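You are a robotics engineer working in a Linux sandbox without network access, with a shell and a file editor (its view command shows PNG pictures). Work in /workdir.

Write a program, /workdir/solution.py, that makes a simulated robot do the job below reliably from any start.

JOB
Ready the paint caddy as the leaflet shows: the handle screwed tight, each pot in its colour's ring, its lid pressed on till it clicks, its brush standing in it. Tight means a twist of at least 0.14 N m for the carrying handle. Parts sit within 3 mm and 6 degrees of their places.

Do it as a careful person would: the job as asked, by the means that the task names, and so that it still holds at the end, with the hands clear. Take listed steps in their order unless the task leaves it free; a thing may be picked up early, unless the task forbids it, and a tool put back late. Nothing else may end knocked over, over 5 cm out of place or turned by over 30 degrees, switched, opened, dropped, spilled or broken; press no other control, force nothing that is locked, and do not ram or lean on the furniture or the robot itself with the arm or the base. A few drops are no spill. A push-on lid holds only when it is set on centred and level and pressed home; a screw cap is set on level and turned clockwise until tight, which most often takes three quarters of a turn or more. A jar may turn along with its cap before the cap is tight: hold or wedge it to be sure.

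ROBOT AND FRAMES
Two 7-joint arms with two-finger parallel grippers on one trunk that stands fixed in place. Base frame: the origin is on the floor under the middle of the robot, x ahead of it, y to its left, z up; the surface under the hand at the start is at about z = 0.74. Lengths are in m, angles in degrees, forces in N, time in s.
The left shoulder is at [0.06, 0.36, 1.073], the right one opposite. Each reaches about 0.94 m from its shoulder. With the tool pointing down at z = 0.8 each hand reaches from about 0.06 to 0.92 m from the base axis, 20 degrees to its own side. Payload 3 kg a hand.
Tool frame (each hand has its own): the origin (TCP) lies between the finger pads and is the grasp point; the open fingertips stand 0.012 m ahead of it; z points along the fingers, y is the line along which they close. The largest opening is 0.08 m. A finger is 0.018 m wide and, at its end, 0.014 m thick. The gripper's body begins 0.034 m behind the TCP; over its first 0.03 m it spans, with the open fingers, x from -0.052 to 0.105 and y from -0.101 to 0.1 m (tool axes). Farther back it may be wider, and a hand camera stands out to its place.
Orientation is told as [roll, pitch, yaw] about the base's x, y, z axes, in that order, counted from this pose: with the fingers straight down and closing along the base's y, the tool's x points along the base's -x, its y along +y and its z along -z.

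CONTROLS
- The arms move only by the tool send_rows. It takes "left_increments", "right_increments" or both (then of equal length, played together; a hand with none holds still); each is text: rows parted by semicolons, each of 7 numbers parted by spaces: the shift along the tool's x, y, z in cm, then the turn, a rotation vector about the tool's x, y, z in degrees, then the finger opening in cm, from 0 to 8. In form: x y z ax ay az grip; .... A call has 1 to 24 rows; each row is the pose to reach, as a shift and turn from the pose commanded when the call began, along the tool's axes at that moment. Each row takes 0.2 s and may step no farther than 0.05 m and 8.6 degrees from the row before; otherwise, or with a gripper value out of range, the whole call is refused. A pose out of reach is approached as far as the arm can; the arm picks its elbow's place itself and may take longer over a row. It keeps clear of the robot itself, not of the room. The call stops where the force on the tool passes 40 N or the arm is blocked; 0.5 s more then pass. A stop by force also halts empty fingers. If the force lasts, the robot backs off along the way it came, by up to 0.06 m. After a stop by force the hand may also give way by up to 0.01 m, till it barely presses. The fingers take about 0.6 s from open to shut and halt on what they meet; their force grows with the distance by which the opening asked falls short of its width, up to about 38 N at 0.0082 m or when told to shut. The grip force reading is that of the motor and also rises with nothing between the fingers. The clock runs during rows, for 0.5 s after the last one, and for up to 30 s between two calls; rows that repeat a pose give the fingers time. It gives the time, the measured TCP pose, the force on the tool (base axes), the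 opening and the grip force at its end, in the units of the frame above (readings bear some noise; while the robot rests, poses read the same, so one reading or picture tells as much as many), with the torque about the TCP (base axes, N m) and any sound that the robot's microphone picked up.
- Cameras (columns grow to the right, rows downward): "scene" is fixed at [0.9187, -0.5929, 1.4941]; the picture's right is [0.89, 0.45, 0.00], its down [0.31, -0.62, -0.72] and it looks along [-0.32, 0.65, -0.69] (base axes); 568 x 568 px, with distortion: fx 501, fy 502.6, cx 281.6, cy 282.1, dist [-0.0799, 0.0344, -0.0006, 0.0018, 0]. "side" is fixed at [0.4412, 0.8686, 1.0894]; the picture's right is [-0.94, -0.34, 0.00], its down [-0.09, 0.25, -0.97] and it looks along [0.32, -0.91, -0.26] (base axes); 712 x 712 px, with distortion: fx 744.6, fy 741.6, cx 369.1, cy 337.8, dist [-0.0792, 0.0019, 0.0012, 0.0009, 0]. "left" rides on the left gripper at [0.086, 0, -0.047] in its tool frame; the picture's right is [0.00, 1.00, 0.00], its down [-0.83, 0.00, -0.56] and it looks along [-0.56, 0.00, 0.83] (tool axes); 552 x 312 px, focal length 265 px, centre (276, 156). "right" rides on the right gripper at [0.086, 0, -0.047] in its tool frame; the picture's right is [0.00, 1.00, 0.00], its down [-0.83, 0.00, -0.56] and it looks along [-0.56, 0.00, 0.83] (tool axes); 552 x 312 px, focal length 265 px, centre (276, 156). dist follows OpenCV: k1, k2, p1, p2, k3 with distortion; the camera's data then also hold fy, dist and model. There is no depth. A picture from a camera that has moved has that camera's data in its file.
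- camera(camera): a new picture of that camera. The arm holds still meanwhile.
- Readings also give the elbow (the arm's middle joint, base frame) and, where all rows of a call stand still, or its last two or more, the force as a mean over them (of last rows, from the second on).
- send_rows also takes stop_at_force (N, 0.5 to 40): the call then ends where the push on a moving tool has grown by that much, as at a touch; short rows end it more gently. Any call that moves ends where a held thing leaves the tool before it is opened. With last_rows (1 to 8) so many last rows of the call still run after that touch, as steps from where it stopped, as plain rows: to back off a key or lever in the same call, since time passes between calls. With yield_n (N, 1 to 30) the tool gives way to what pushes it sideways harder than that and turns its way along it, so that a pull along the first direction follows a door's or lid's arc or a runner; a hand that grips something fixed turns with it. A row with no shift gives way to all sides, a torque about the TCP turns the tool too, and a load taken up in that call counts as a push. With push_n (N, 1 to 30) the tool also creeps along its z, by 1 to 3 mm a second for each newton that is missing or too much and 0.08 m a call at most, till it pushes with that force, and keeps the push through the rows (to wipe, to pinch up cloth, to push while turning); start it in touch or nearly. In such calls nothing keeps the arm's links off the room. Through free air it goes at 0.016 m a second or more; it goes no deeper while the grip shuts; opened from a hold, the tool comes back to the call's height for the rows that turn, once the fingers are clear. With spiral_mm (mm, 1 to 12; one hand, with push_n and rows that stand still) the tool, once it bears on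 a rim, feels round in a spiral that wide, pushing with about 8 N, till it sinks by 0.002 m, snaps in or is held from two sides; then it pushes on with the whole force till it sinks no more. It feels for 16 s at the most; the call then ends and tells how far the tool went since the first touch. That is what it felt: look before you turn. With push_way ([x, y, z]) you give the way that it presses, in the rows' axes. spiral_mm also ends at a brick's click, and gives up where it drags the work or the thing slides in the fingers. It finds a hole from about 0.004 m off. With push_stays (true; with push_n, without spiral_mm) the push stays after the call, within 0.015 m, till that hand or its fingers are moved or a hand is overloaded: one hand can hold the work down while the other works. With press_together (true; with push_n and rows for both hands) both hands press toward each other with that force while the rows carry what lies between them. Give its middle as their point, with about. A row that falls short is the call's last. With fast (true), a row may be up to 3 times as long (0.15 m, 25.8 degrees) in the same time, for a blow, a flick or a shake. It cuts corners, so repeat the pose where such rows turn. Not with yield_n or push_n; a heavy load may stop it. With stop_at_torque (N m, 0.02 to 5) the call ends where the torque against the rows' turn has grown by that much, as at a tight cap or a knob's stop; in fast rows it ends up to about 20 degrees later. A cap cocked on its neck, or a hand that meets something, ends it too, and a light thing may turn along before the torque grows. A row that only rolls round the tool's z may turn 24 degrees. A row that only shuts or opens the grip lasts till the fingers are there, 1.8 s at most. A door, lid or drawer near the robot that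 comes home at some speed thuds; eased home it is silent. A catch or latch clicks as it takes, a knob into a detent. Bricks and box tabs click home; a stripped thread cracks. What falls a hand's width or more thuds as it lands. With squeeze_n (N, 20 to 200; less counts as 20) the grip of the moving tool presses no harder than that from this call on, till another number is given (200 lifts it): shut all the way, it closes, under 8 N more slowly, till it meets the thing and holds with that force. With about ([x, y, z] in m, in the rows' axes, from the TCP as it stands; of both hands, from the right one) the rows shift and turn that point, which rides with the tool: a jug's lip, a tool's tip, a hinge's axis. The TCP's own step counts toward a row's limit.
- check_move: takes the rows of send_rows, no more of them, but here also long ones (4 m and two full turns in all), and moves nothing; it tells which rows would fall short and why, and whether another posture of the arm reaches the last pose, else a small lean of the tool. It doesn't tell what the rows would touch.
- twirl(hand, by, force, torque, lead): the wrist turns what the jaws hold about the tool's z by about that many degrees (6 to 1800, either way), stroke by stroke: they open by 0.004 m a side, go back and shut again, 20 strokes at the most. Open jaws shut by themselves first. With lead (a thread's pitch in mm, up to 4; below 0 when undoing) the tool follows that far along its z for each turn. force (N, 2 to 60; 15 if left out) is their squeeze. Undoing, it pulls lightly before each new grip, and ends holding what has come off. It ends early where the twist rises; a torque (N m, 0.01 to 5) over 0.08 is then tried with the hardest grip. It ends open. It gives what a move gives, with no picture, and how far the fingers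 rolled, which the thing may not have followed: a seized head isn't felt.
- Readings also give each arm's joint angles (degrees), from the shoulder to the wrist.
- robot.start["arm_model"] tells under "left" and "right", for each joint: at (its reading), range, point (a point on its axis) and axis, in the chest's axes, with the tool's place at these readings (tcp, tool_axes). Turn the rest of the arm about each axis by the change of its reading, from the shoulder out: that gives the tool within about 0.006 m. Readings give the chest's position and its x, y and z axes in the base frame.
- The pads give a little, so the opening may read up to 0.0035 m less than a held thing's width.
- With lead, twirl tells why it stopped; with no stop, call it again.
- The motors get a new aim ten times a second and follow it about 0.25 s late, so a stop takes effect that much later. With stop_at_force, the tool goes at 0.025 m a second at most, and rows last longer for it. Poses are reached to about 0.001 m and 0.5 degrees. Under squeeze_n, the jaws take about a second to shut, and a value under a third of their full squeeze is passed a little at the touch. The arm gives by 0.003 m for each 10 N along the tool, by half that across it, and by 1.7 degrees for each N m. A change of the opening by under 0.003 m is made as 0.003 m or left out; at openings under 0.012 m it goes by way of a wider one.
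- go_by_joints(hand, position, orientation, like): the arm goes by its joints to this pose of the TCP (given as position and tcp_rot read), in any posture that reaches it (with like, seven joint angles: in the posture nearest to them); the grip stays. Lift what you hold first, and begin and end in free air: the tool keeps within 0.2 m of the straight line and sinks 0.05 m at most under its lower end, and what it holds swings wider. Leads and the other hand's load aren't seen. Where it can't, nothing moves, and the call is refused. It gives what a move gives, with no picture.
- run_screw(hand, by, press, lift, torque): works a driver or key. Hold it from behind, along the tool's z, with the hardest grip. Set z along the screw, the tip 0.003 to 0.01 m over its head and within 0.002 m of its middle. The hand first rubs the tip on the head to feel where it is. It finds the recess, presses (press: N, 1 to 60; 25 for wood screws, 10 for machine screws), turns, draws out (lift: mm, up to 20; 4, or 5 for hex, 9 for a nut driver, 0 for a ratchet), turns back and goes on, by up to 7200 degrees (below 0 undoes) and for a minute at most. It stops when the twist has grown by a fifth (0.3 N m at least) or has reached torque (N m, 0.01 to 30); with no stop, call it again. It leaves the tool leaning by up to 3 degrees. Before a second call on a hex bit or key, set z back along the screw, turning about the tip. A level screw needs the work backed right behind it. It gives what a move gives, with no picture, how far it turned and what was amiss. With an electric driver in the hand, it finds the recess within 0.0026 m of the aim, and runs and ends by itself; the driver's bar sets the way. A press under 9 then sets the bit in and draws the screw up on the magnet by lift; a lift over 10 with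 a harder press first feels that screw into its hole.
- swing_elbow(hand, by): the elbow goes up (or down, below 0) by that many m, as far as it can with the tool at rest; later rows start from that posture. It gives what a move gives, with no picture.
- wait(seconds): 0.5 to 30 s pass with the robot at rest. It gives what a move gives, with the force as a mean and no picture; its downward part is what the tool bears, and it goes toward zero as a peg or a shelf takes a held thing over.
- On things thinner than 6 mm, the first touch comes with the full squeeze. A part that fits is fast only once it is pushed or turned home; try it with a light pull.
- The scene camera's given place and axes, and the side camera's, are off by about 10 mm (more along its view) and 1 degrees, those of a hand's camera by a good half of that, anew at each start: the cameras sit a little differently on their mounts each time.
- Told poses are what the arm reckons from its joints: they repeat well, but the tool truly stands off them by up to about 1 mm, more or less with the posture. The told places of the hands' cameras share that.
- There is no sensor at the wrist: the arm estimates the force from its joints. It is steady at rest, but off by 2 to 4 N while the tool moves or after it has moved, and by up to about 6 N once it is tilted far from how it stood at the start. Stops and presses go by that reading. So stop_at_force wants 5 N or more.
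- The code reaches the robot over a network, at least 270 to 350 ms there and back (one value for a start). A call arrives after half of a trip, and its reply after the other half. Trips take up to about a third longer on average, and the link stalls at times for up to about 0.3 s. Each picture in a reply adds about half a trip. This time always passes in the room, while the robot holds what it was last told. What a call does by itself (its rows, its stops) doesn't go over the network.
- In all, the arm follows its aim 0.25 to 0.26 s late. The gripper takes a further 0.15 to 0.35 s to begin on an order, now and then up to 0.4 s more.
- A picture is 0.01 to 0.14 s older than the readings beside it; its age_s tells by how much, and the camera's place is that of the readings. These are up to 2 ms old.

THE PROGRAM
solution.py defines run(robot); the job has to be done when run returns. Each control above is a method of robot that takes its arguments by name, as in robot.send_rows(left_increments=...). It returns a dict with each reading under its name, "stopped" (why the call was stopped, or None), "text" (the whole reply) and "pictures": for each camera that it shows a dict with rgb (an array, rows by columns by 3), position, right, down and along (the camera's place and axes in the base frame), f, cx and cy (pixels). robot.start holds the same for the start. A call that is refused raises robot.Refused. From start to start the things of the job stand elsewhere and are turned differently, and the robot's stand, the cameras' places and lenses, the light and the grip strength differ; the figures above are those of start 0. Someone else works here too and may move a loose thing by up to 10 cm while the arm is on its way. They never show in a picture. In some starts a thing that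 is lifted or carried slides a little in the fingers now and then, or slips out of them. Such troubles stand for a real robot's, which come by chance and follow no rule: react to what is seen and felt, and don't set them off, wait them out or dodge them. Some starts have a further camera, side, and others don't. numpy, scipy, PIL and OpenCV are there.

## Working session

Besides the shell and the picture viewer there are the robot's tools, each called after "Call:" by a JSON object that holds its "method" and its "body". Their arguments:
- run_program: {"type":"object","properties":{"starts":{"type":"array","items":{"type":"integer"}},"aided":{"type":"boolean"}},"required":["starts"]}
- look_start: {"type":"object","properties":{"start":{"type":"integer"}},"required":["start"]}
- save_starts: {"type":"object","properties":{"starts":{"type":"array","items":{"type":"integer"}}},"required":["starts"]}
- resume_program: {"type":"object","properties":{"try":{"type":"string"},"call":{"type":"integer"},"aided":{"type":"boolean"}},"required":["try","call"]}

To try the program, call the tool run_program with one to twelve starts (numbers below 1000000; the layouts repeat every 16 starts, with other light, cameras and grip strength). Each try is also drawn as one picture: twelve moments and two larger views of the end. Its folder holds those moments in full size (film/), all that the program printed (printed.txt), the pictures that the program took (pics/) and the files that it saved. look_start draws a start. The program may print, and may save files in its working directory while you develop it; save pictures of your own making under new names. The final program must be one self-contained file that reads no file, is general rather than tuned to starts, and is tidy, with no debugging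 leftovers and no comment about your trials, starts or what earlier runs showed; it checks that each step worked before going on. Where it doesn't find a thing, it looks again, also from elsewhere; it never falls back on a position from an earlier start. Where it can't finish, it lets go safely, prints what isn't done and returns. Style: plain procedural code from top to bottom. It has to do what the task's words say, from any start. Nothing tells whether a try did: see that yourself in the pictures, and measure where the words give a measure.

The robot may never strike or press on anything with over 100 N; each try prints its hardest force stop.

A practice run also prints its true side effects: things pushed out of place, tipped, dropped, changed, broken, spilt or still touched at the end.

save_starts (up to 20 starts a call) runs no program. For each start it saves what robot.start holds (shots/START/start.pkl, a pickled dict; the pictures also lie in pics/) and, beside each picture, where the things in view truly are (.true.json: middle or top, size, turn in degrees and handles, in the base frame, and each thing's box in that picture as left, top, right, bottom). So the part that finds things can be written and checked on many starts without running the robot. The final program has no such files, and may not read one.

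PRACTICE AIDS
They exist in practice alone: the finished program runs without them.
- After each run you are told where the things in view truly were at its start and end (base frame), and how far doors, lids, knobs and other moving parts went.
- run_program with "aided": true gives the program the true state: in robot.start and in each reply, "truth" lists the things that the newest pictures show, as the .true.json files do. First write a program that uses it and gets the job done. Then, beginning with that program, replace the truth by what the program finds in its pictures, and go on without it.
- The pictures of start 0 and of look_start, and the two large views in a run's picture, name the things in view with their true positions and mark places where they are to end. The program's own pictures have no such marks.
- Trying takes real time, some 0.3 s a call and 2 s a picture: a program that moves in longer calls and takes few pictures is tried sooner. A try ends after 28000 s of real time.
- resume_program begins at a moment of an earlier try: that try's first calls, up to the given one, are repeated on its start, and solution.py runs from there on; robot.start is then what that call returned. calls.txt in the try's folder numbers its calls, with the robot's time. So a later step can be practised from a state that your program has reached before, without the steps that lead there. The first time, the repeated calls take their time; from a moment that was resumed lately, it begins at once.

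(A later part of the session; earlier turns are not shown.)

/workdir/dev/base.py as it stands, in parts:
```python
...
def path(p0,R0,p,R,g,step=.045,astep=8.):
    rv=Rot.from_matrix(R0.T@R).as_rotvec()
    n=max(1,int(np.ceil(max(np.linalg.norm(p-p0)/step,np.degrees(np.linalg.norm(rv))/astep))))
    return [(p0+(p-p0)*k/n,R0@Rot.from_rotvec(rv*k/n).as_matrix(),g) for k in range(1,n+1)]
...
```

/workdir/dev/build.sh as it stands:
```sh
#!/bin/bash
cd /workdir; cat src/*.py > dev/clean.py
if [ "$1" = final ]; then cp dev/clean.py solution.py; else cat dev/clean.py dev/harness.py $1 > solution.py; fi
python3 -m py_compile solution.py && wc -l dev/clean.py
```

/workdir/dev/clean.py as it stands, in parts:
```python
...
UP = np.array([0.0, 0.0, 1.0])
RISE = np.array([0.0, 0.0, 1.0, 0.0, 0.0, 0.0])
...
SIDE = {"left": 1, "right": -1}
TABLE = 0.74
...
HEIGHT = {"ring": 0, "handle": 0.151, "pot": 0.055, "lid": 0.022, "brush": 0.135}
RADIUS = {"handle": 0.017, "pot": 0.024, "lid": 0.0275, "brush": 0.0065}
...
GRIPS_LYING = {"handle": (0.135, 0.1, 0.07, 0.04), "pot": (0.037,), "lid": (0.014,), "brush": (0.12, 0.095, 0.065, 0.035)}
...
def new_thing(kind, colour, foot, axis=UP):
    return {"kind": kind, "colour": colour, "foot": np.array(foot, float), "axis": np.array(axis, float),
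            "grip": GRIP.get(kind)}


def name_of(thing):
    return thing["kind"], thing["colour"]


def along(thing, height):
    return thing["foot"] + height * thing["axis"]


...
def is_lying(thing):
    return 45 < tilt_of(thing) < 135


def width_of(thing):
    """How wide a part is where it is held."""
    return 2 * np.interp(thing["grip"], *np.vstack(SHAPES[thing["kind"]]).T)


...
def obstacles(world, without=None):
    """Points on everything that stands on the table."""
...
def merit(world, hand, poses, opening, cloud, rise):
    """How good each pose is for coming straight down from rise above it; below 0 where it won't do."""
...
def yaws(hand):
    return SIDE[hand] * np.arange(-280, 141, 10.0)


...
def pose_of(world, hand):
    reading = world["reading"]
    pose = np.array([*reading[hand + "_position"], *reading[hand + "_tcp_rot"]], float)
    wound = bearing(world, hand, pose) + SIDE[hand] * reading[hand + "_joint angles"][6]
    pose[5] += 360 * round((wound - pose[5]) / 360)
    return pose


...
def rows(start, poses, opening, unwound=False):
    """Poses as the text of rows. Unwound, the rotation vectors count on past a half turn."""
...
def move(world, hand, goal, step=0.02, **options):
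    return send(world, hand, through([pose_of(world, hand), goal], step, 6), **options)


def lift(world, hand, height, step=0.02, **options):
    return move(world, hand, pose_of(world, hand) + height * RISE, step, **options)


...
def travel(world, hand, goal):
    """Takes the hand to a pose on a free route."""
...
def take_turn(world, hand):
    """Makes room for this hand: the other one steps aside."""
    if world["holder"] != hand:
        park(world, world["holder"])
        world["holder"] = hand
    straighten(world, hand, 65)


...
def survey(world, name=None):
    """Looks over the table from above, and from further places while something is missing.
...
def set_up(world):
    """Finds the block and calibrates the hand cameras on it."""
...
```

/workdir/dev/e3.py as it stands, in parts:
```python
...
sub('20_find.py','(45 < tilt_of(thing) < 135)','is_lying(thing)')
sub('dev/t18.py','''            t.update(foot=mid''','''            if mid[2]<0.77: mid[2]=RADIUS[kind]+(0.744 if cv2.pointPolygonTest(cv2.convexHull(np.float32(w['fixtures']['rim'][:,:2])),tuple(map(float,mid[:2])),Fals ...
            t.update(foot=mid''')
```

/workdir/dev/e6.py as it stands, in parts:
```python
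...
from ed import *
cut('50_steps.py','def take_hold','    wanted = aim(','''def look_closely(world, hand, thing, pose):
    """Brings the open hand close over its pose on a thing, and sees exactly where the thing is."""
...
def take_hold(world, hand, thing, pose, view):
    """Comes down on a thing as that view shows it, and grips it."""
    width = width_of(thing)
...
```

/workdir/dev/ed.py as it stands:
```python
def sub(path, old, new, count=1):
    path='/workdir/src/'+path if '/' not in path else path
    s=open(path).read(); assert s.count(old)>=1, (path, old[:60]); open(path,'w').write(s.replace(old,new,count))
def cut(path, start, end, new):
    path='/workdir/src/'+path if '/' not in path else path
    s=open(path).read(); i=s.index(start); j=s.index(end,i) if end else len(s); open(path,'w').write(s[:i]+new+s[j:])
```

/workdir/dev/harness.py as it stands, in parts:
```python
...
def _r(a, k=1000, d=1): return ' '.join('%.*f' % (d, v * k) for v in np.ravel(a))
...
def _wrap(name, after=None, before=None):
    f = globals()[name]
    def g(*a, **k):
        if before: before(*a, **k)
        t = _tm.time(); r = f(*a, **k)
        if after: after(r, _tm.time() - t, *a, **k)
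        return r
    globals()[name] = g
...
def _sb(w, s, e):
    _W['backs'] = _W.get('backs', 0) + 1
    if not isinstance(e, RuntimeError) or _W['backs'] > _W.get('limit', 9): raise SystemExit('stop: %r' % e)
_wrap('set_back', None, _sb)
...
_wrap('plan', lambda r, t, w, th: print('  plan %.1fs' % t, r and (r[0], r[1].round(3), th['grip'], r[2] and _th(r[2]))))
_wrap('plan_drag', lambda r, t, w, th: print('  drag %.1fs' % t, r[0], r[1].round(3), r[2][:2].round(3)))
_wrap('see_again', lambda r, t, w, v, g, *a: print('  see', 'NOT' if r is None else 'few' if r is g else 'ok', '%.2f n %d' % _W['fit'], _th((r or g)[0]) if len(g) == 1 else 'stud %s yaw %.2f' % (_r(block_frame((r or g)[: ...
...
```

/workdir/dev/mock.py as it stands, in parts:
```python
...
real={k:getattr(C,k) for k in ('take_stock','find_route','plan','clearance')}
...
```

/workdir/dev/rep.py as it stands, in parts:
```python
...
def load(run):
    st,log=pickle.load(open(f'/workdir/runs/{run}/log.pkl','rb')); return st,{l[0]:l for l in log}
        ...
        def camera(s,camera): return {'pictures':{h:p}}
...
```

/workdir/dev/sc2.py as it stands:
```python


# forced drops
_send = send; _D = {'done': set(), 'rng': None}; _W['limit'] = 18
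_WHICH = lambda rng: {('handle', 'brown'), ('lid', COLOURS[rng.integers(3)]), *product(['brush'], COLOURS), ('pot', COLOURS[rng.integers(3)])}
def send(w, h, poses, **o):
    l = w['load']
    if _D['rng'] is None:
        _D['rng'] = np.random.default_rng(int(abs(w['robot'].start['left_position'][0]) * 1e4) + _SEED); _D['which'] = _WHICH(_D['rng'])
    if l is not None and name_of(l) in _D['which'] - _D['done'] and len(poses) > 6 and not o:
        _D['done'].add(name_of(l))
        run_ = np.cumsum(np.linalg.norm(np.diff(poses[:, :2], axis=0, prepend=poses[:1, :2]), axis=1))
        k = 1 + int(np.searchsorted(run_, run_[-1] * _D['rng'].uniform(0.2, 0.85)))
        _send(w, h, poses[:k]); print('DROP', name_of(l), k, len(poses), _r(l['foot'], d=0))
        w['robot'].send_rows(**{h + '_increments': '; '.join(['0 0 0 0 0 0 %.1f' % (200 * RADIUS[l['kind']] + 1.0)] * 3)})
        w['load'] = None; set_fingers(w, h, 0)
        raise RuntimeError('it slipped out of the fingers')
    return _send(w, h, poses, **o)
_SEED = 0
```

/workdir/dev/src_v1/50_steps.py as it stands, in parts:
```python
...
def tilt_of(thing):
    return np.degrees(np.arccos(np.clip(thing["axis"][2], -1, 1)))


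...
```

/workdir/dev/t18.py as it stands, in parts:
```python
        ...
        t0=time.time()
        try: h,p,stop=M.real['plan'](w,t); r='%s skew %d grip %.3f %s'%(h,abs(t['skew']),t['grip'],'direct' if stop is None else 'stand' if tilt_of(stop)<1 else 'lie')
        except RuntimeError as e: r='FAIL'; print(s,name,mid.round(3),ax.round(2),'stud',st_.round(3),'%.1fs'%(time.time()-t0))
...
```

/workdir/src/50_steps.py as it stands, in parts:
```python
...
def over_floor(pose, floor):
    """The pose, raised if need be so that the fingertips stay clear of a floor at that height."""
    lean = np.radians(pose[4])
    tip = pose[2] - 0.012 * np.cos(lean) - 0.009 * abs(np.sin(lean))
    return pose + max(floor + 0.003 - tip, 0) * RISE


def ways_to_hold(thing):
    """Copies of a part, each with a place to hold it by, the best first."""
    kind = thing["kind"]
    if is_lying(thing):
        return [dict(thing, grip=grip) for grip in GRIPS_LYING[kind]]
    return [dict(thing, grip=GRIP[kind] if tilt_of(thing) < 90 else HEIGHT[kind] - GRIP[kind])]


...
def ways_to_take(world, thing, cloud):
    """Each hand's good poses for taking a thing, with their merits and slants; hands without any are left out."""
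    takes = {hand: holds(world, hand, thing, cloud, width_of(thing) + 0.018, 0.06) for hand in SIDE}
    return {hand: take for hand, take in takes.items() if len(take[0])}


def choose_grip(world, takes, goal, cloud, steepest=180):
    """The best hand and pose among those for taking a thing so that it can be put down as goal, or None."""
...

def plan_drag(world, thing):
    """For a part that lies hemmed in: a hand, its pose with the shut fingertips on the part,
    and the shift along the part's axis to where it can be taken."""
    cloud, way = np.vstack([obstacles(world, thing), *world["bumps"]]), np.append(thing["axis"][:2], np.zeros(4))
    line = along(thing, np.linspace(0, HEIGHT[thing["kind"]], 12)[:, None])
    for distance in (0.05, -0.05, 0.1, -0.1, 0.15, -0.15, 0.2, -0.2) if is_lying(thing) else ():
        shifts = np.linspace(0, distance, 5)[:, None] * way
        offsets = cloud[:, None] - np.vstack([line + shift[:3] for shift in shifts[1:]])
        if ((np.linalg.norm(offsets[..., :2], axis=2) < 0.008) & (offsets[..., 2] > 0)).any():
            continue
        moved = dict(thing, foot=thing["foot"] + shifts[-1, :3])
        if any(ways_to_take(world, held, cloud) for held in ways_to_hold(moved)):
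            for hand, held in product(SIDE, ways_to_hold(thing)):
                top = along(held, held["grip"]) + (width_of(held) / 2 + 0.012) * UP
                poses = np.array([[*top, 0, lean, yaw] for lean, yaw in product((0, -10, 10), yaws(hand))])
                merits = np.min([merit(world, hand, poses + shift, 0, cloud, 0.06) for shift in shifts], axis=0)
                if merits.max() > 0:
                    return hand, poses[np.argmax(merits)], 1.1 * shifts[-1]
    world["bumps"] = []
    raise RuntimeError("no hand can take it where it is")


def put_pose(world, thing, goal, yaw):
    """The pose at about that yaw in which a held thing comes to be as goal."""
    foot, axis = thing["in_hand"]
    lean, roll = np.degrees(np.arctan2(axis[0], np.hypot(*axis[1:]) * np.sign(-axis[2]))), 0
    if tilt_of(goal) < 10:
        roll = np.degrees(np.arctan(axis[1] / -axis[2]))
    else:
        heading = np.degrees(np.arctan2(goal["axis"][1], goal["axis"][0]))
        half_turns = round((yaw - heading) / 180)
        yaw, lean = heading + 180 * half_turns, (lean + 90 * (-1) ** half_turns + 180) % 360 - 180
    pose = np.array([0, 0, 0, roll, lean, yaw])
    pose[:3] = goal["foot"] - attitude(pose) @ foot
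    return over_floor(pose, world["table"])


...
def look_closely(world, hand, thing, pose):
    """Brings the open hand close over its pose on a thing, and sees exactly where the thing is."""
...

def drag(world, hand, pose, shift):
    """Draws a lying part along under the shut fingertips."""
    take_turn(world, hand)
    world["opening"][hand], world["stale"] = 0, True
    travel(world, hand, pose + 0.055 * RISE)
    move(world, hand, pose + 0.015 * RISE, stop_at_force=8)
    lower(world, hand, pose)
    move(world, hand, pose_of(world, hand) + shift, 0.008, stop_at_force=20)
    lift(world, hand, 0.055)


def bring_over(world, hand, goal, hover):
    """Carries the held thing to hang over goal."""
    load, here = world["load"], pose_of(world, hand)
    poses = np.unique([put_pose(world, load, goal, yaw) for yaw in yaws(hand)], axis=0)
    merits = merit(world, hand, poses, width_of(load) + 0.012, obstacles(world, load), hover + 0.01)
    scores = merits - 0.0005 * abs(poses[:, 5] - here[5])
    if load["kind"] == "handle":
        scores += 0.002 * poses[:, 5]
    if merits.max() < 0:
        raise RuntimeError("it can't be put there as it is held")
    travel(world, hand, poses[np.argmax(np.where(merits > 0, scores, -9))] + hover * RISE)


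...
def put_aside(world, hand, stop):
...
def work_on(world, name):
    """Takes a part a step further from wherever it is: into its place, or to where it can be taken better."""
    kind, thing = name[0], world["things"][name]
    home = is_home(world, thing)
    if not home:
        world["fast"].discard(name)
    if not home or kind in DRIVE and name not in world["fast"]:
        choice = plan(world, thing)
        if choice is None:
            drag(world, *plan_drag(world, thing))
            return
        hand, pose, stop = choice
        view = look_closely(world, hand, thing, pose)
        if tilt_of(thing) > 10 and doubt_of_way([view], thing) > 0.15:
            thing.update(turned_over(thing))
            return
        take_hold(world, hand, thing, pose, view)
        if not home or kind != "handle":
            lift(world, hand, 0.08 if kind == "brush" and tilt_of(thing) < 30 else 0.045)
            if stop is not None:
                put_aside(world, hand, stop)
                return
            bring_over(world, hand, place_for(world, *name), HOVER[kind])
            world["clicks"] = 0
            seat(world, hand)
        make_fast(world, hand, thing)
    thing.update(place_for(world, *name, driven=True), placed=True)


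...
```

```bash
cd /workdir; cat > dev/sc3.py <<'E'


def _world(robot):
    start = robot.start
    return {"robot": robot, "reading": start, "arms": start["arm_model"], "chest": np.array(start["chest position"]),
             "opening": {hand: start[hand + "_opening"] for hand in SIDE}, "holder": "right", "load": None,
             "mount": {hand: np.zeros(6) for hand in SIDE}, "calibrated": set(), "clicks": 0, "fast": set(), "bumps": [],
             "table": TABLE, "leaflet": (np.inf, 0), "things": {}, "fixtures": {}, "missing": [], "stale": True}
def _lay(w, name, spot, angle):
    th = w['things'][name]; cloud = obstacles(w, th); kind, colour = name
    a = np.array([np.cos(angle), np.sin(angle), 0]); stop = new_thing(kind, colour, np.array([*spot, w['table']]) + RADIUS[kind] * UP - HEIGHT[kind] / 2 * a, a)
    c = choose_grip(w, ways_to_take(w, th, cloud), stop, cloud)
    take_hold(w, c[0], th, c[1], look_closely(w, c[0], th, c[1])); lift(w, c[0], 0.08); put_aside(w, c[0], stop)
def _run(robot):
    w = _world(robot); set_up(w); survey(w)
    for name, spot in ((('brush', 'yellow'), (0.46, -0.02)), (('handle', 'brown'), (0.45, 0.3))):
        _lay(w, name, spot, np.pi / 2); survey(w, name)
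        for grip, d, lean in ((GRIPS_LYING[name[0]][0], 0.08, 0), (GRIPS_LYING[name[0]][2], -0.1, 10)):
            th = dict(w['things'][name], grip=grip)
            pose = np.array([*(along(th, grip) + (width_of(th) / 2 + 0.012) * UP), 0, lean, 0])
            drag(w, 'left', pose, d * np.append(th['axis'][:2], np.zeros(4))); survey(w, name)
E
python3 - <<'E'
import sys; sys.path.insert(0,'dev')
from ed import *
sub('dev/harness.py',"    if not isinstance(e, RuntimeError) or","    _W['same'] = _W.get('same', 0) + 1 if _W.get('last') == (s, str(e)) else 0; _W['last'] = (s, str(e))\n    if not isinstance(e, RuntimeError) or _W['same'] > 6 or")
sub('dev/harness.py',"[-900:]","[-500:]")
cut('dev/sc2.py',"        _send(w, h, poses[:k]); print","        w['load'] = None;","""        if k > 8: _send(w, h, poses[:k - 8]); poses = poses[k - 8:]; k = 8
        print('DROP', name_of(l), _r(poses[k - 1, :3], d=0))
        rs = rows(pose_of(w, h), poses[:k + 4], 0).split('; ')
        rs = [r if i < k - 1 else r.rsplit(' ', 1)[0] + ' %.1f' % (100 * width_of(l) + 1.0) for i, r in enumerate(rs)]
        w['reading'] = w['robot'].send_rows(**{h + '_increments': '; '.join(rs)})
""")
E
dev/build.sh dev/sc3.py
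```

```text
1344 dev/clean.py
```

Call:
{"method": "run_program", "body": {"starts": [13], "aided": true}}

```text
start 13: the program ran to its end; ended at 409 s after 216 calls; force stops 0; side effects: none; picture: runs/019_start13/film.png
truly, at the start (base frame, m): paint caddy block middle [0.616, 0.185, 0.762], turned 14.0 degrees; red paint pot middle [0.628, 0.513, 0.771], turned -13.0 degrees; stubby red brush middle [0.722, -0.142, 0.811], turned -92.0 degrees; yellow paint pot middle [0.583, 0.432, 0.771], turned -96.0 degrees; stubby yellow brush middle [0.572, -0.138, 0.811], turned -92.0 degrees; blue paint pot middle [0.748, 0.51, 0.771], turned -96.0 degrees; stubby blue brush middle [0.647, -0.14, 0.811], turned -92.0 degrees; carrying handle middle [0.732, 0.411, 0.819], turned 84.0 degrees; red funnel lid middle [0.659, -0.048, 0.755], turned -23.0 degrees; yellow funnel lid middle [0.564, -0.04, 0.755], turned 88.0 degrees; blue funnel lid middle [0.736, -0.042, 0.755], turned 88.0 degrees; lid and brush tray middle [0.648, -0.082, 0.764], turned -92.0 degrees; paint caddy leaflet middle [0.915, 0.2, 0.873], turned -90.0 degrees; paint pot tray middle [0.658, 0.47, 0.749], turned -96.0 degrees
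truly, at the end (base frame, m): paint caddy block middle [0.616, 0.185, 0.762], turned 14.0 degrees; red paint pot middle [0.628, 0.513, 0.771], turned -13.0 degrees; stubby red brush middle [0.722, -0.142, 0.811], turned -92.0 degrees; yellow paint pot middle [0.583, 0.432, 0.771], turned -96.0 degrees; stubby yellow brush middle [0.46, -0.018, 0.746], turned -1.0 degrees; blue paint pot middle [0.748, 0.51, 0.771], turned -96.0 degrees; stubby blue brush middle [0.647, -0.14, 0.811], turned -92.0 degrees; carrying handle middle [0.45, 0.25, 0.755], turned 178.0 degrees; red funnel lid middle [0.659, -0.048, 0.755], turned -23.0 degrees; yellow funnel lid middle [0.564, -0.04, 0.755], turned 88.0 degrees; blue funnel lid middle [0.736, -0.042, 0.755], turned 88.0 degrees; paint pot tray middle [0.658, 0.47, 0.749], turned -96.0 degrees
real 540 calls 216
```

```bash
cd /workdir; grep -n "yellow brush\|brown handle\|touched\|force=20\|force=6\|Error" runs/019_start13/full.txt | cut -c1-170 | tail -42
```

```text
117:  #   yellow brush foot 458.8 -87.1 747.0 ax 0.2 57.3 s0.93 | true 460 -19 747 tilt 90 err -1.0 -0.6 -0.1 
121:  #84 l n=8 _force=6 t=149 p=460.0 32.7 765.0 r=0.3 -0.1 0.2 F=1.1 0.7 0.1 Tz=0.21 o=0.0/23 STOP 
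122:  touched at -0.4
123:  #85 l n=10 _force=20 t=153 p=460.1 112.5 764.8 r=0.3 -0.1 0.2 F=1.9 -0.6 -0.1 Tz=0.04 o=0.0/24 
135:  #   brown handle foot 733.8 408.4 743.2 ax -0.1 0.2 s0.90 | true 732 411 819 tilt 0 err 1.6 -2.3 -0.3 
143:  #   yellow brush foot 458.8 -87.1 747.0 ax 0.2 57.3 s0.93 | true 459 -15 746 tilt 90 err 0.0 -4.6 0.9 
153:  #   brown handle foot 733.8 408.4 743.2 ax -0.1 0.2 s0.81 | true 732 411 819 tilt 0 err 1.7 -2.3 -0.3 
161:  #   yellow brush foot 458.2 -83.2 746.8 ax 0.4 57.3 s0.92 | true 459 -15 746 tilt 90 err -0.4 -0.7 0.7 
165:  #105 l n=7 _force=6 t=191 p=459.5 -19.2 765.2 r=0.0 9.8 -0.1 F=1.2 0.5 1.2 Tz=0.02 o=0.0/24 STOP 
166:  touched at -0.0
167:  #106 l n=13 _force=20 t=196 p=458.3 -118.7 765.3 r=0.1 9.9 -0.1 F=2.2 0.0 0.9 Tz=0.14 o=0.0/24 
179:  #   brown handle foot 733.5 408.6 743.3 ax -0.1 0.1 s0.91 | true 732 411 819 tilt 0 err 1.4 -2.2 -0.2 
187:  #   yellow brush foot 458.2 -83.2 746.8 ax 0.4 57.3 s0.92 | true 460 -18 746 tilt 90 err -1.4 2.3 0.7 
197:  #   brown handle foot 733.7 408.6 743.3 ax -0.1 0.1 s0.82 | true 732 411 819 tilt 0 err 1.5 -2.2 -0.2 
205:  #   yellow brush foot 457.8 -86.6 746.7 ax 1.1 57.3 s0.93 | true 460 -18 746 tilt 90 err -0.9 -1.1 0.6 
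209:  see ok 1.06 n 138 brown handle foot 731.1 410.3 742.9 ax 0.2 -0.0 s0.82 | true 732 411 819 tilt 0 err -0.7 -0.7 -0.6
214:  held 1.06 n 172 in hand 89.5 -0.2 102.6 slant -40.2 brown handle foot 729.4 408.9 742.8 ax 0.2 -0.0 s0.82 | true 732 411 820 tilt 0 err -2.4 -2.1 -1.7
218:  load share 1.12 n 172 in hand 89.5 -0.2 102.6 slant -40.2 y 0.0 brown handle foot 449.9 224.8 804.4 ax -0.2 57.3 s0.82 | true 450 303 802 tilt 90 err -0.4 -2.7 2.7
220:  #135 l n=9 _force=6 t=248 p=450.3 360.5 756.1 r=-0.2 49.9 90.0 F=2.4 1.1 1.9 Tz=0.01 o=32.3/32 STOP 
221:  touched at -1.7
234:  #   brown handle foot 450.9 224.4 758.4 ax -0.2 57.3 s0.82 | true 451 302 755 tilt 88 err -0.3 -2.1 3.3 
242:  #   yellow brush foot 457.8 -86.6 746.7 ax 1.1 57.3 s0.93 | true 460 -18 746 tilt 90 err -0.9 -1.1 0.6 
252:  #   brown handle foot 450.6 225.2 753.8 ax 0.1 57.3 s0.92 | true 451 302 755 tilt 88 err -0.2 -1.3 0.5 
260:  #   yellow brush foot 458.3 88.6 745.8 ax -0.5 -57.3 s0.82 | true 460 -18 746 tilt 90 err -2.2 39.1 0.3 
264:  #156 l n=7 _force=6 t=288 p=451.9 360.6 785.4 r=0.3 -0.1 0.0 F=1.9 -0.2 1.0 Tz=0.16 o=0.0/25 STOP 
265:  touched at -0.3
266:  #157 l n=10 _force=20 t=292 p=451.7 439.6 785.0 r=0.2 -0.1 0.0 F=0.5 0.1 -0.2 Tz=0.21 o=0.0/25 
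278:  #   brown handle foot 450.6 225.2 753.8 ax 0.1 57.3 s0.92 | true 451 311 755 tilt 88 err -0.2 -10.3 0.5 
286:  #   yellow brush foot 458.3 88.6 745.8 ax -0.5 -57.3 s0.82 | true 460 -18 746 tilt 90 err -2.2 39.1 0.3 
296:  #   brown handle foot 449.4 234.6 753.1 ax 0.7 57.3 s0.87 | true 451 311 755 tilt 88 err -0.6 -0.9 0.1 
304:  #   yellow brush foot 456.6 -97.2 742.5 ax 1.2 57.3 s0.70 | true 460 -18 746 tilt 90 err -2.0 -11.7 -2.6 
308:  #177 l n=8 _force=6 t=330 p=450.4 304.3 776.6 r=0.0 9.9 -0.2 F=1.8 0.6 1.4 Tz=0.20 o=0.0/25 STOP 
309:  touched at 1.0
310:  #178 l n=13 _force=20 t=334 p=449.3 204.7 777.5 r=-0.1 9.9 -0.1 F=2.1 2.3 3.1 Tz=0.13 o=0.0/24 
322:  #   brown handle foot 449.4 234.6 753.1 ax 0.7 57.3 s0.87 | true 450 250 755 tilt 88 err 0.4 60.1 0.1 
330:  #   yellow brush foot 456.6 -97.2 742.5 ax 1.2 57.3 s0.70 | true 460 -18 746 tilt 90 err -2.0 -11.7 -2.6 
341:  #   brown handle foot 447.7 173.0 753.6 ax 1.1 57.3 s0.85 | true 450 250 755 tilt 88 err -0.9 -1.5 0.3 
349:  #   yellow brush foot 456.6 -97.2 742.5 ax 1.2 57.3 s0.70 | true 460 -18 746 tilt 90 err -2.0 -11.7 -2.6 
366:  #   brown handle foot 447.5 173.2 754.4 ax 1.1 57.3 s0.72 | true 450 250 755 tilt 88 err -1.0 -1.4 0.8 
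374:  #   yellow brush foot 459.1 -87.3 745.7 ax -0.3 57.3 s0.55 | true 460 -18 746 tilt 90 err -1.3 -1.9 2.0 
385:  #   brown handle foot 447.8 173.0 753.5 ax 1.0 57.3 s0.79 | true 450 250 755 tilt 88 err -0.8 -1.6 0.4 
393:  #   yellow brush foot 457.0 -87.4 747.4 ax 0.7 57.3 s0.61 | true 460 -18 746 tilt 90 err -2.2 -1.9 2.8 
```

```bash
cd /workdir; python3 - <<'E'
import sys; sys.path.insert(0,'dev')
from ed import *
sub('50_steps.py',"move(world, hand, pose_of(world, hand) + shift, 0.008, stop_at_force=20)","lift(world, hand, -0.002)\n    move(world, hand, pose_of(world, hand) + shift, 0.006, push_n=7)")
E
cat > dev/sc4.py <<'E'


def _run(robot):
    st = robot.start
    w = {"robot": robot, "reading": st, "arms": _pk.load(open('/workdir/runs/019_start13/log.pkl','rb'))[0]["arm_model"] if 'arm_model' not in st else st['arm_model'], "opening": {'left': 0}, "load": None, "clicks": 0}
    lift(w, 'left', -0.002)
    move(w, 'left', pose_of(w, 'left') + [0, 0.08, 0, 0, 0, 0], 0.006, push_n=7)
    lift(w, 'left', 0.055)
    robot.camera(camera='left')
E
dev/build.sh dev/sc4.py; sed -n 83,86p runs/019_start13/calls.txt | cut -c1-100
```

```text
1345 dev/clean.py
83 146.8 s send_rows
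84 149.2 s send_rows
85 153.2 s send_rows
86 154.6 s send_rows
```

Call:
{"method": "resume_program", "body": {"try": "runs/019_start13", "call": 84, "aided": true}}

```text
start 13: the program ran to its end; ended at 156 s after 4 calls; force stops 0; side effects: none; picture: runs/020_start13/film.png
truly, at the start (base frame, m): paint caddy block middle [0.616, 0.185, 0.762], turned 14.0 degrees; red paint pot middle [0.628, 0.513, 0.771], turned -13.0 degrees; stubby red brush middle [0.722, -0.142, 0.811], turned -92.0 degrees; yellow paint pot middle [0.583, 0.432, 0.771], turned -96.0 degrees; stubby yellow brush middle [0.572, -0.138, 0.811], turned -92.0 degrees; blue paint pot middle [0.748, 0.51, 0.771], turned -96.0 degrees; stubby blue brush middle [0.647, -0.14, 0.811], turned -92.0 degrees; carrying handle middle [0.732, 0.411, 0.819], turned 84.0 degrees; red funnel lid middle [0.659, -0.048, 0.755], turned -23.0 degrees; yellow funnel lid middle [0.564, -0.04, 0.755], turned 88.0 degrees; blue funnel lid middle [0.736, -0.042, 0.755], turned 88.0 degrees; lid and brush tray middle [0.648, -0.082, 0.764], turned -92.0 degrees; paint caddy leaflet middle [0.915, 0.2, 0.873], turned -90.0 degrees; paint pot tray middle [0.658, 0.47, 0.749], turned -96.0 degrees
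truly, at the end (base frame, m): paint caddy block middle [0.616, 0.185, 0.762], turned 14.0 degrees; red paint pot middle [0.628, 0.513, 0.771], turned -13.0 degrees; stubby red brush middle [0.722, -0.142, 0.811], turned -92.0 degrees; yellow paint pot middle [0.583, 0.432, 0.771], turned -96.0 degrees; stubby yellow brush middle [0.46, -0.012, 0.746], turned 0.0 degrees; blue paint pot middle [0.748, 0.51, 0.771], turned -96.0 degrees; stubby blue brush middle [0.647, -0.14, 0.811], turned -92.0 degrees; carrying handle middle [0.732, 0.411, 0.819], turned 84.0 degrees; red funnel lid middle [0.659, -0.048, 0.755], turned -23.0 degrees; yellow funnel lid middle [0.564, -0.04, 0.755], turned 88.0 degrees; blue funnel lid middle [0.736, -0.042, 0.755], turned 88.0 degrees; lid and brush tray middle [0.648, -0.082, 0.764], turned -92.0 degrees; paint pot tray middle [0.658, 0.47, 0.749], turned -96.0 degrees
real 8 calls 4
```

```bash
cd /workdir; cat runs/020*/full.txt | cut -c1-200
```

```text
  #1 l n=1  t=150 p=460.1 32.5 764.9 r=0.2 -0.2 0.1 F=0.1 1.8 4.3 Tz=0.19 o=0.0/24 
  #2 l n=14 push_n=7 t=154 p=459.7 110.5 752.3 r=-0.1 -0.2 0.0 F=-1.3 -5.0 7.7 Tz=0.31 o=0.0/24 ['heard: thud']
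  #3 l n=3  t=155 p=459.9 112.6 803.9 r=0.1 -0.2 0.1 F=0.8 1.5 0.7 Tz=0.21 o=0.0/24 
  #4 picture left
```

```bash
cd /workdir; cat > dev/e7.py <<'E'
import sys; sys.path.insert(0,'dev')
from ed import *
cut('50_steps.py','def plan_drag','def put_pose','''def plan_push(world, thing):
    """For a part that lies hemmed in: a hand, and the poses from and to which its shut fingertips push the part
    lengthwise to where it can be taken."""
    kind, cloud = thing["kind"], np.vstack([obstacles(world, thing), *world["bumps"]])
    line = along(thing, np.linspace(0, HEIGHT[kind], 12)[:, None])
    for distance, sign in product((0.05, 0.1, 0.15, 0.2) if is_lying(thing) else (), (1, -1)):
        way, end = sign * thing["axis"] * [1, 1, 0] / np.hypot(*thing["axis"][:2]), line[::sign][0]
        offsets = cloud[:, None] - np.vstack([line + share * distance * way for share in (0.5, 1)])
        if ((np.linalg.norm(offsets[..., :2], axis=2) < 0.008) & (offsets[..., 2] > 0)).any():
            continue
        moved = dict(thing, foot=thing["foot"] + distance * way)
        for hand in SIDE if any(ways_to_take(world, held, cloud) for held in ways_to_hold(moved)) else ():
            poses = np.array([over_floor(np.array([*end, 0, lean, yaw]), max(end[2] - RADIUS[kind], world["table"]))
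                              for lean, yaw in product((0, -15, 15), yaws(hand))])
            shifts = np.linspace(-0.016 - RADIUS[kind], distance, 7)[:, None] * np.append(way, np.zeros(3))
            merits = np.min([merit(world, hand, poses + shift, 0, cloud, 0.06) for shift in shifts], axis=0)
            if merits.max() > 0:
                return hand, *(poses[np.argmax(merits)] + shifts[[0, -1]])
    world["bumps"] = []
    raise RuntimeError("no hand can take it where it is")


''')
cut('50_steps.py','def drag(','def bring_over','''def push(world, hand, start, end):
    """Pushes a lying part along with the shut fingertips."""
    take_turn(world, hand)
    world["opening"][hand], world["stale"] = 0, True
    travel(world, hand, start + 0.055 * RISE)
    if move(world, hand, start, stop_at_force=8):
        lift(world, hand, 0.002)
    move(world, hand, end + max(pose_of(world, hand)[2] - end[2], 0) * RISE, stop_at_force=10)
    lift(world, hand, 0.055)


''')
sub('50_steps.py','drag(world, *plan_drag(world, thing))','push(world, *plan_push(world, thing))')
sub('dev/harness.py',"_wrap('plan_drag', lambda r, t, w, th: print('  drag %.1fs' % t, r[0], r[1].round(3), r[2][:2].round(3)))","_wrap('plan_push', lambda r, t, w, th: print('  push %.1fs' % t, r[0], r[1].round(3), r[2][:2].round(3)))")
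sub('dev/t18.py',"try: h,p,stop=M.real['plan'](w,t); r='%s skew %d grip %.3f %s'%(h,abs(t['skew']),t['grip'],'direct' if stop is None else 'stand' if tilt_of(stop)<1 else 'lie')",
"""try:
            c=M.real['plan'](w,t)
            if c is None: plan_push(w,t); r='h push'
            else: h,p,stop=c; r='%s %s'%(h,'direct' if stop is None else 'stand' if tilt_of(stop)<1 else 'lie')""")
E
python3 dev/e7.py; dev/build.sh; (python3 dev/t18.py brush 1; python3 dev/t18.py handle 0) > /tmp/a.txt 2>&1 & (python3 dev/t18.py brush 0;python3 dev/t18.py lid 0) > /tmp/b.txt 2>&1; wait; cat /tmp/a.txt /tmp/b.txt
```

```text
1344 dev/clean.py
0 ('brush', 'yellow') [ 0.686 -0.031  0.746] [ 0.87 -0.49  0.  ] stud [0.695 0.098 0.77 ] 0.5s
1 ('brush', 'yellow') [0.672 0.024 0.746] [ 0.86 -0.51  0.  ] stud [0.682 0.153 0.77 ] 4.5s
2 ('brush', 'red') [0.674 0.073 0.746] [ 0.98 -0.22  0.  ] stud [0.663 0.198 0.77 ] 3.6s
4 ('brush', 'yellow') [0.721 0.064 0.746] [-1.   -0.01  0.  ] stud [0.648 0.175 0.77 ] 5.7s
8 ('brush', 'yellow') [0.73  0.011 0.746] [1.  0.1 0. ] stud [0.74  0.129 0.77 ] 7.6s
10 ('brush', 'blue') [0.768 0.051 0.746] [0.99 0.17 0.  ] stud [0.659 0.156 0.77 ] 1.1s
13 ('brush', 'red') [ 0.757 -0.086  0.75 ] [ 0.15 -0.99  0.  ] stud [0.62 0.17 0.77] 0.5s
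14 ('brush', 'red') [0.706 0.06  0.776] [-0.9  -0.44  0.  ] stud [0.665 0.142 0.77 ] 8.8s
15 ('brush', 'yellow') [ 0.618 -0.172  0.75 ] [-0.89 -0.46  0.  ] stud [0.665 0.09  0.77 ] 3.0s
15 ('brush', 'blue') [ 0.629 -0.042  0.746] [-0.95 -0.31  0.  ] stud [0.665 0.09  0.77 ] 3.8s
brush {'push': 8, 'direct': 8, 'FAIL': 10, 'lie': 22}
3 ('handle', 'brown') [0.765 0.386 0.757] [-0.06  1.    0.  ] stud [0.665 0.181 0.77 ] 2.9s
9 ('handle', 'brown') [0.765 0.364 0.757] [-0.94 -0.35  0.  ] stud [0.671 0.101 0.77 ] 3.1s
10 ('handle', 'brown') [0.797 0.374 0.757] [-0.01 -1.    0.  ] stud [0.659 0.156 0.77 ] 2.3s
handle {'stand': 30, 'lie': 15, 'FAIL': 3}
1 ('brush', 'yellow') [0.684 0.069 0.776] [0.92 0.38 0.  ] stud [0.682 0.153 0.77 ] 9.9s
3 ('brush', 'blue') [0.636 0.007 0.75 ] [-1.   -0.08  0.  ] stud [0.665 0.181 0.77 ] 1.1s
4 ('brush', 'red') [ 0.746 -0.054  0.75 ] [1.   0.03 0.  ] stud [0.648 0.175 0.77 ] 1.1s
5 ('brush', 'red') [0.749 0.019 0.746] [-0.89 -0.46  0.  ] stud [0.65  0.116 0.77 ] 2.7s
7 ('brush', 'red') [0.737 0.12  0.746] [0.71 0.71 0.  ] stud [0.679 0.219 0.77 ] 2.4s
9 ('brush', 'blue') [0.814 0.059 0.746] [ 0.59 -0.81  0.  ] stud [0.671 0.101 0.77 ] 0.5s
10 ('brush', 'red') [ 0.893 -0.112  0.746] [-0.11  0.99  0.  ] stud [0.659 0.156 0.77 ] 2.1s
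14 ('brush', 'yellow') [ 0.666 -0.194  0.75 ] [0.97 0.22 0.  ] stud [0.665 0.142 0.77 ] 1.4s
brush {'lie': 19, 'direct': 14, 'FAIL': 8, 'push': 7}
1 ('lid', 'red') [0.712 0.072 0.798] [0.93 0.36 0.  ] stud [0.682 0.153 0.77 ] 6.8s
3 ('lid', 'blue') [0.733 0.175 0.798] [0.58 0.82 0.  ] stud [0.665 0.181 0.77 ] 1.4s
3 ('lid', 'red') [ 0.682 -0.061  0.772] [ 0.99 -0.12  0.  ] stud [0.665 0.181 0.77 ] 6.0s
7 ('lid', 'blue') [0.775 0.116 0.768] [ 0.2  -0.98  0.  ] stud [0.679 0.219 0.77 ] 0.6s
8 ('lid', 'blue') [0.869 0.005 0.768] [0.02 1.   0.  ] stud [0.74  0.129 0.77 ] 1.1s
13 ('lid', 'blue') [0.705 0.072 0.768] [-0.91 -0.41  0.  ] stud [0.62 0.17 0.77] 4.8s
lid {'direct': 15, 'lie': 19, 'push': 8, 'FAIL': 6}
```

```bash
cd /workdir; dev/build.sh dev/sc2.py
```

```text
1344 dev/clean.py
```

Call:
{"method": "run_program", "body": {"starts": [15,16], "aided": true}}

```text
start 15: the program ran to its end; ended at 1440 s after 768 calls; force stops 1, the hardest at 40 N; side effects: none; picture: runs/021_start15/film.png
truly, at the start (base frame, m): paint caddy block middle [0.65, 0.088, 0.762], turned 98.0 degrees; red paint pot middle [0.654, 0.436, 0.771], turned -89.0 degrees; stubby red brush middle [0.74, -0.238, 0.811], turned -90.0 degrees; yellow paint pot middle [0.588, 0.342, 0.771], turned -89.0 degrees; stubby yellow brush middle [0.59, -0.238, 0.811], turned -90.0 degrees; blue paint pot middle [0.741, 0.44, 0.771], turned -89.0 degrees; stubby blue brush middle [0.665, -0.238, 0.811], turned -90.0 degrees; carrying handle middle [0.738, 0.34, 0.819], turned 91.0 degrees; red funnel lid middle [0.665, -0.135, 0.755], turned 90.0 degrees; yellow funnel lid middle [0.579, -0.14, 0.755], turned 90.0 degrees; blue funnel lid middle [0.751,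 -0.138, 0.755], turned 90.0 degrees; lid and brush tray middle [0.665, -0.18, 0.764], turned -90.0 degrees; paint pot tray middle [0.657, 0.389, 0.749], turned -89.0 degrees; paint caddy leaflet middle [0.922, 0.069, 0.873], turned -90.0 degrees
truly, at the end (base frame, m): paint caddy block middle [0.655, 0.091, 0.762], turned 95.0 degrees; red paint pot middle [0.706, 0.043, 0.779], turned -138.0 degrees; stubby red brush middle [0.77, 0.0, 0.747], turned 161.0 degrees; yellow paint pot middle [0.609, 0.088, 0.779], turned -89.0 degrees; stubby yellow brush middle [0.467, 0.035, 0.746], turned 0.0 degrees; blue paint pot middle [0.697, 0.148, 0.779], turned 88.0 degrees; stubby blue brush middle [0.696, 0.148, 0.823], turned 115.0 degrees; carrying handle middle [0.671, 0.093, 0.846], turned -86.0 degrees; red funnel lid middle [0.706, 0.043, 0.81], turned -50.0 degrees; yellow funnel lid middle [0.609, 0.088, 0.81], turned 90.0 degrees; blue funnel lid middle [0.697, 0.148, 0.81], turned 93.0 degrees; paint caddy leaflet middle [0.922, 0.069, 0.873], turned -90.0 degrees; lid and brush tray middle [0.665, -0.18, 0.764], turned -90.0 degrees; yellow painting shirt middle [0.547, 0.858, 0.772], its own corners (two of the hem, then the upper outer ends) [[0.53, 0.812, 0.741], [0.535, 0.877, 0.741], [0.53, 0.944, 0.741], [0.588, 0.797, 0.741]], the middle of its top edge [0.54, 0.899, 0.774], 19% lying open; paint pot tray middle [0.657, 0.389, 0.749], turned -89.0 degrees
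ow brush: stopped in row 1 (right hand): the force on the tool passed its limit at 40 N (the readings are from after the stop); the commanded pose is now the measured one
yellow brush: it is no longer where it was
red brush: it is no longer where it was
Traceback (most recent call last):
RuntimeError: it is no longer where it was

During handling of the above exception, another exception occurred:

Traceback (most recent call last):
SystemExit: stop: RuntimeError('it is no longer where it was')
real 1741 calls 768

start 16: the program ran to its end; ended at 1372 s after 749 calls; force stops 0; side effects: none; picture: runs/021_start16/film.png
truly, at the start (base frame, m): paint caddy block middle [0.69, 0.083, 0.762], turned 152.0 degrees; red paint pot middle [0.729, 0.407, 0.771], turned 114.0 degrees; stubby red brush middle [0.826, -0.234, 0.811], turned -88.0 degrees; yellow paint pot middle [0.675, 0.344, 0.771], turned -100.0 degrees; stubby yellow brush middle [0.676, -0.24, 0.811], turned -88.0 degrees; blue paint pot middle [0.844, 0.411, 0.771], turned -100.0 degrees; stubby blue brush middle [0.751, -0.237, 0.811], turned -88.0 degrees; carrying handle middle [0.822, 0.314, 0.819], turned 80.0 degrees; red funnel lid middle [0.747, -0.134, 0.755], turned 92.0 degrees; yellow funnel lid middle [0.662, -0.142, 0.755], turned 92.0 degrees; blue funnel lid middle [0.833, -0.134, 0.755], turned 92.0 degrees; paint pot tray middle [0.751, 0.376, 0.749], turned -100.0 degrees; lid and brush tray middle [0.749, -0.179, 0.764], turned -88.0 degrees
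truly, at the end (base frame, m): paint caddy block middle [0.696, 0.086, 0.762], turned 149.0 degrees; red paint pot middle [0.766, 0.099, 0.779], turned 111.0 degrees; stubby red brush middle [0.763, -0.056, 0.747], turned -87.0 degrees; yellow paint pot middle [0.672, 0.046, 0.779], turned -100.0 degrees; stubby yellow brush middle [0.672, 0.046, 0.823], turned 37.0 degrees; blue paint pot middle [0.674, 0.154, 0.779], turned -42.0 degrees; stubby blue brush middle [0.673, 0.154, 0.823], turned 104.0 degrees; carrying handle middle [0.704, 0.099, 0.846], turned -88.0 degrees; red funnel lid middle [0.766, 0.099, 0.81], turned -109.0 degrees; yellow funnel lid middle [0.672, 0.046, 0.81], turned 122.0 degrees; blue funnel lid middle [0.674, 0.154, 0.81], turned 112.0 degrees; lid and brush tray middle [0.749, -0.179, 0.764], turned -88.0 degrees; paint caddy leaflet middle [1.021, 0.087, 0.873], turned -90.0 degrees; paint pot tray middle [0.751, 0.376, 0.749], turned -100.0 degrees
llow brush: it slipped out of the fingers
DROP ('brush', 'blue') 647 -58 958
blue brush: it slipped out of the fingers
red brush: no hand can take it where it is
red brush: no hand can take it where it is
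red brush: no hand can take it where it is
Traceback (most recent call last):
RuntimeError: no hand can take it where it is

During handling of the above exception, another exception occurred:

Traceback (most recent call last):
SystemExit: stop: RuntimeError('no hand can take it where it is')
real 1723 calls 749
```

```bash
cd /workdir; cat > dev/brief.sh <<'E'
#!/bin/bash
for r in "$@"; do echo "== $r"; grep "^DROP\|^[a-zA-Z]\|^  push\|^  plan None\|thud\|STOP \[" runs/$r/full.txt | sed -e 's/ l n=.*STOP/ STOP/; s/ r n=.*STOP/ STOP/' | cut -c1-130 | uniq -c | cut -c5-; done
E
chmod +x dev/brief.sh; dev/brief.sh 021_start15 021_start16
```

```text
== 021_start15
  1 DROP ('handle', 'brown') 690 178 936
  1 brown handle: it slipped out of the fingers
  1   #85 STOP ['stopped in row 3 (left hand): the held thing left the tool; the commanded pose is now the measured one']
  1 brown handle: it slipped out of the fingers
  1   #213 STOP ['stopped in row 3 (left hand): the held thing left the tool; the commanded pose is now the measured one']
  1 blue pot: it slipped out of the fingers
  1   #234 STOP ['stopped in row 3 (left hand): the held thing left the tool; the commanded pose is now the measured one']
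  1 blue pot: it slipped out of the fingers
  1 DROP ('pot', 'blue') 701 178 844
  1 blue pot: it slipped out of the fingers
  1 blue pot: the block is no longer where it was
  1 DROP ('lid', 'blue') 717 35 969
  1   #367 l n=12  t=679 p=694.5 146.9 985.4 r=0.3 -20.7 -70.0 F=-2.0 1.5 0.7 Tz=0.08 o=65.0/0 ['heard: thud']
  1 blue lid: it slipped out of the fingers
  1 DROP ('brush', 'red') 719 -69 960
  1   #440 r n=12  t=809 p=705.7 40.5 971.4 r=0.1 -19.9 89.8 F=1.2 0.8 1.2 Tz=-0.08 o=23.3/0 ['heard: thud']
  1 red brush: it slipped out of the fingers
  4 red brush: it is no longer where it was
  1 DROP ('brush', 'blue') 745 137 966
  1   #560 l n=12  t=1046 p=712.2 166.2 970.0 r=0.4 -29.8 -59.9 F=-3.3 -0.3 0.8 Tz=-0.02 o=23.0/0 ['heard: thud']
  1 blue brush: it slipped out of the fingers
  1   #610 STOP ['stopped in row 4 (left hand): the held thing left the tool; the commanded pose is now the measured one']
  1 yellow brush: it slipped out of the fingers
  1 DROP ('brush', 'yellow') 604 28 966
  1 yellow brush: it slipped out of the fingers
  1   #658 STOP ['stops so far: 1, the hardest at 40 N', 'stopped in row 1 (right hand): the force on the tool passed its limit at 40 
  1 yellow brush: stopped in row 1 (right hand): the force on the tool passed its limit at 40 N (the readings are from after the stop)
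  1 yellow brush: it is no longer where it was
  1   #715 STOP ['stops so far: 1, the hardest at 40 N']
  1 red brush: it is no longer where it was
  1 Traceback (most recent call last):
  1 RuntimeError: it is no longer where it was
  1 During handling of the above exception, another exception occurred:
  1 Traceback (most recent call last):
  1 SystemExit: stop: RuntimeError('it is no longer where it was')
== 021_start16
  1 DROP ('handle', 'brown') 788 254 940
  1 brown handle: it slipped out of the fingers
  1 DROP ('pot', 'blue') 797 340 834
  1 blue pot: it slipped out of the fingers
  1 blue pot: it doesn't sit as it should
  1 red lid: it is no longer where it was
  1 DROP ('lid', 'red') 793 38 950
  1 red lid: it slipped out of the fingers
  3 red lid: it can't be put there as it is held
  1 DROP ('brush', 'red') 776 41 966
  1 red brush: it slipped out of the fingers
  4 red brush: no hand can take it where it is
  1 DROP ('brush', 'yellow') 675 -155 951
  1   #561 l n=9  t=1020 p=671.5 -41.2 963.7 r=0.3 -30.1 -12.0 F=0.1 0.9 -1.7 Tz=-0.11 o=23.0/0 ['heard: thud']
  1 yellow brush: it slipped out of the fingers
  1 DROP ('brush', 'blue') 647 -58 958
  1   #632 r n=12  t=1156 p=628.6 51.7 967.5 r=-0.2 -20.5 -20.1 F=1.0 -3.6 -1.1 Tz=0.13 o=23.2/0 ['heard: thud']
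  1 blue brush: it slipped out of the fingers
  3 red brush: no hand can take it where it is
  1 Traceback (most recent call last):
  1 RuntimeError: no hand can take it where it is
  1 During handling of the above exception, another exception occurred:
  1 Traceback (most recent call last):
  1 SystemExit: stop: RuntimeError('no hand can take it where it is')
```

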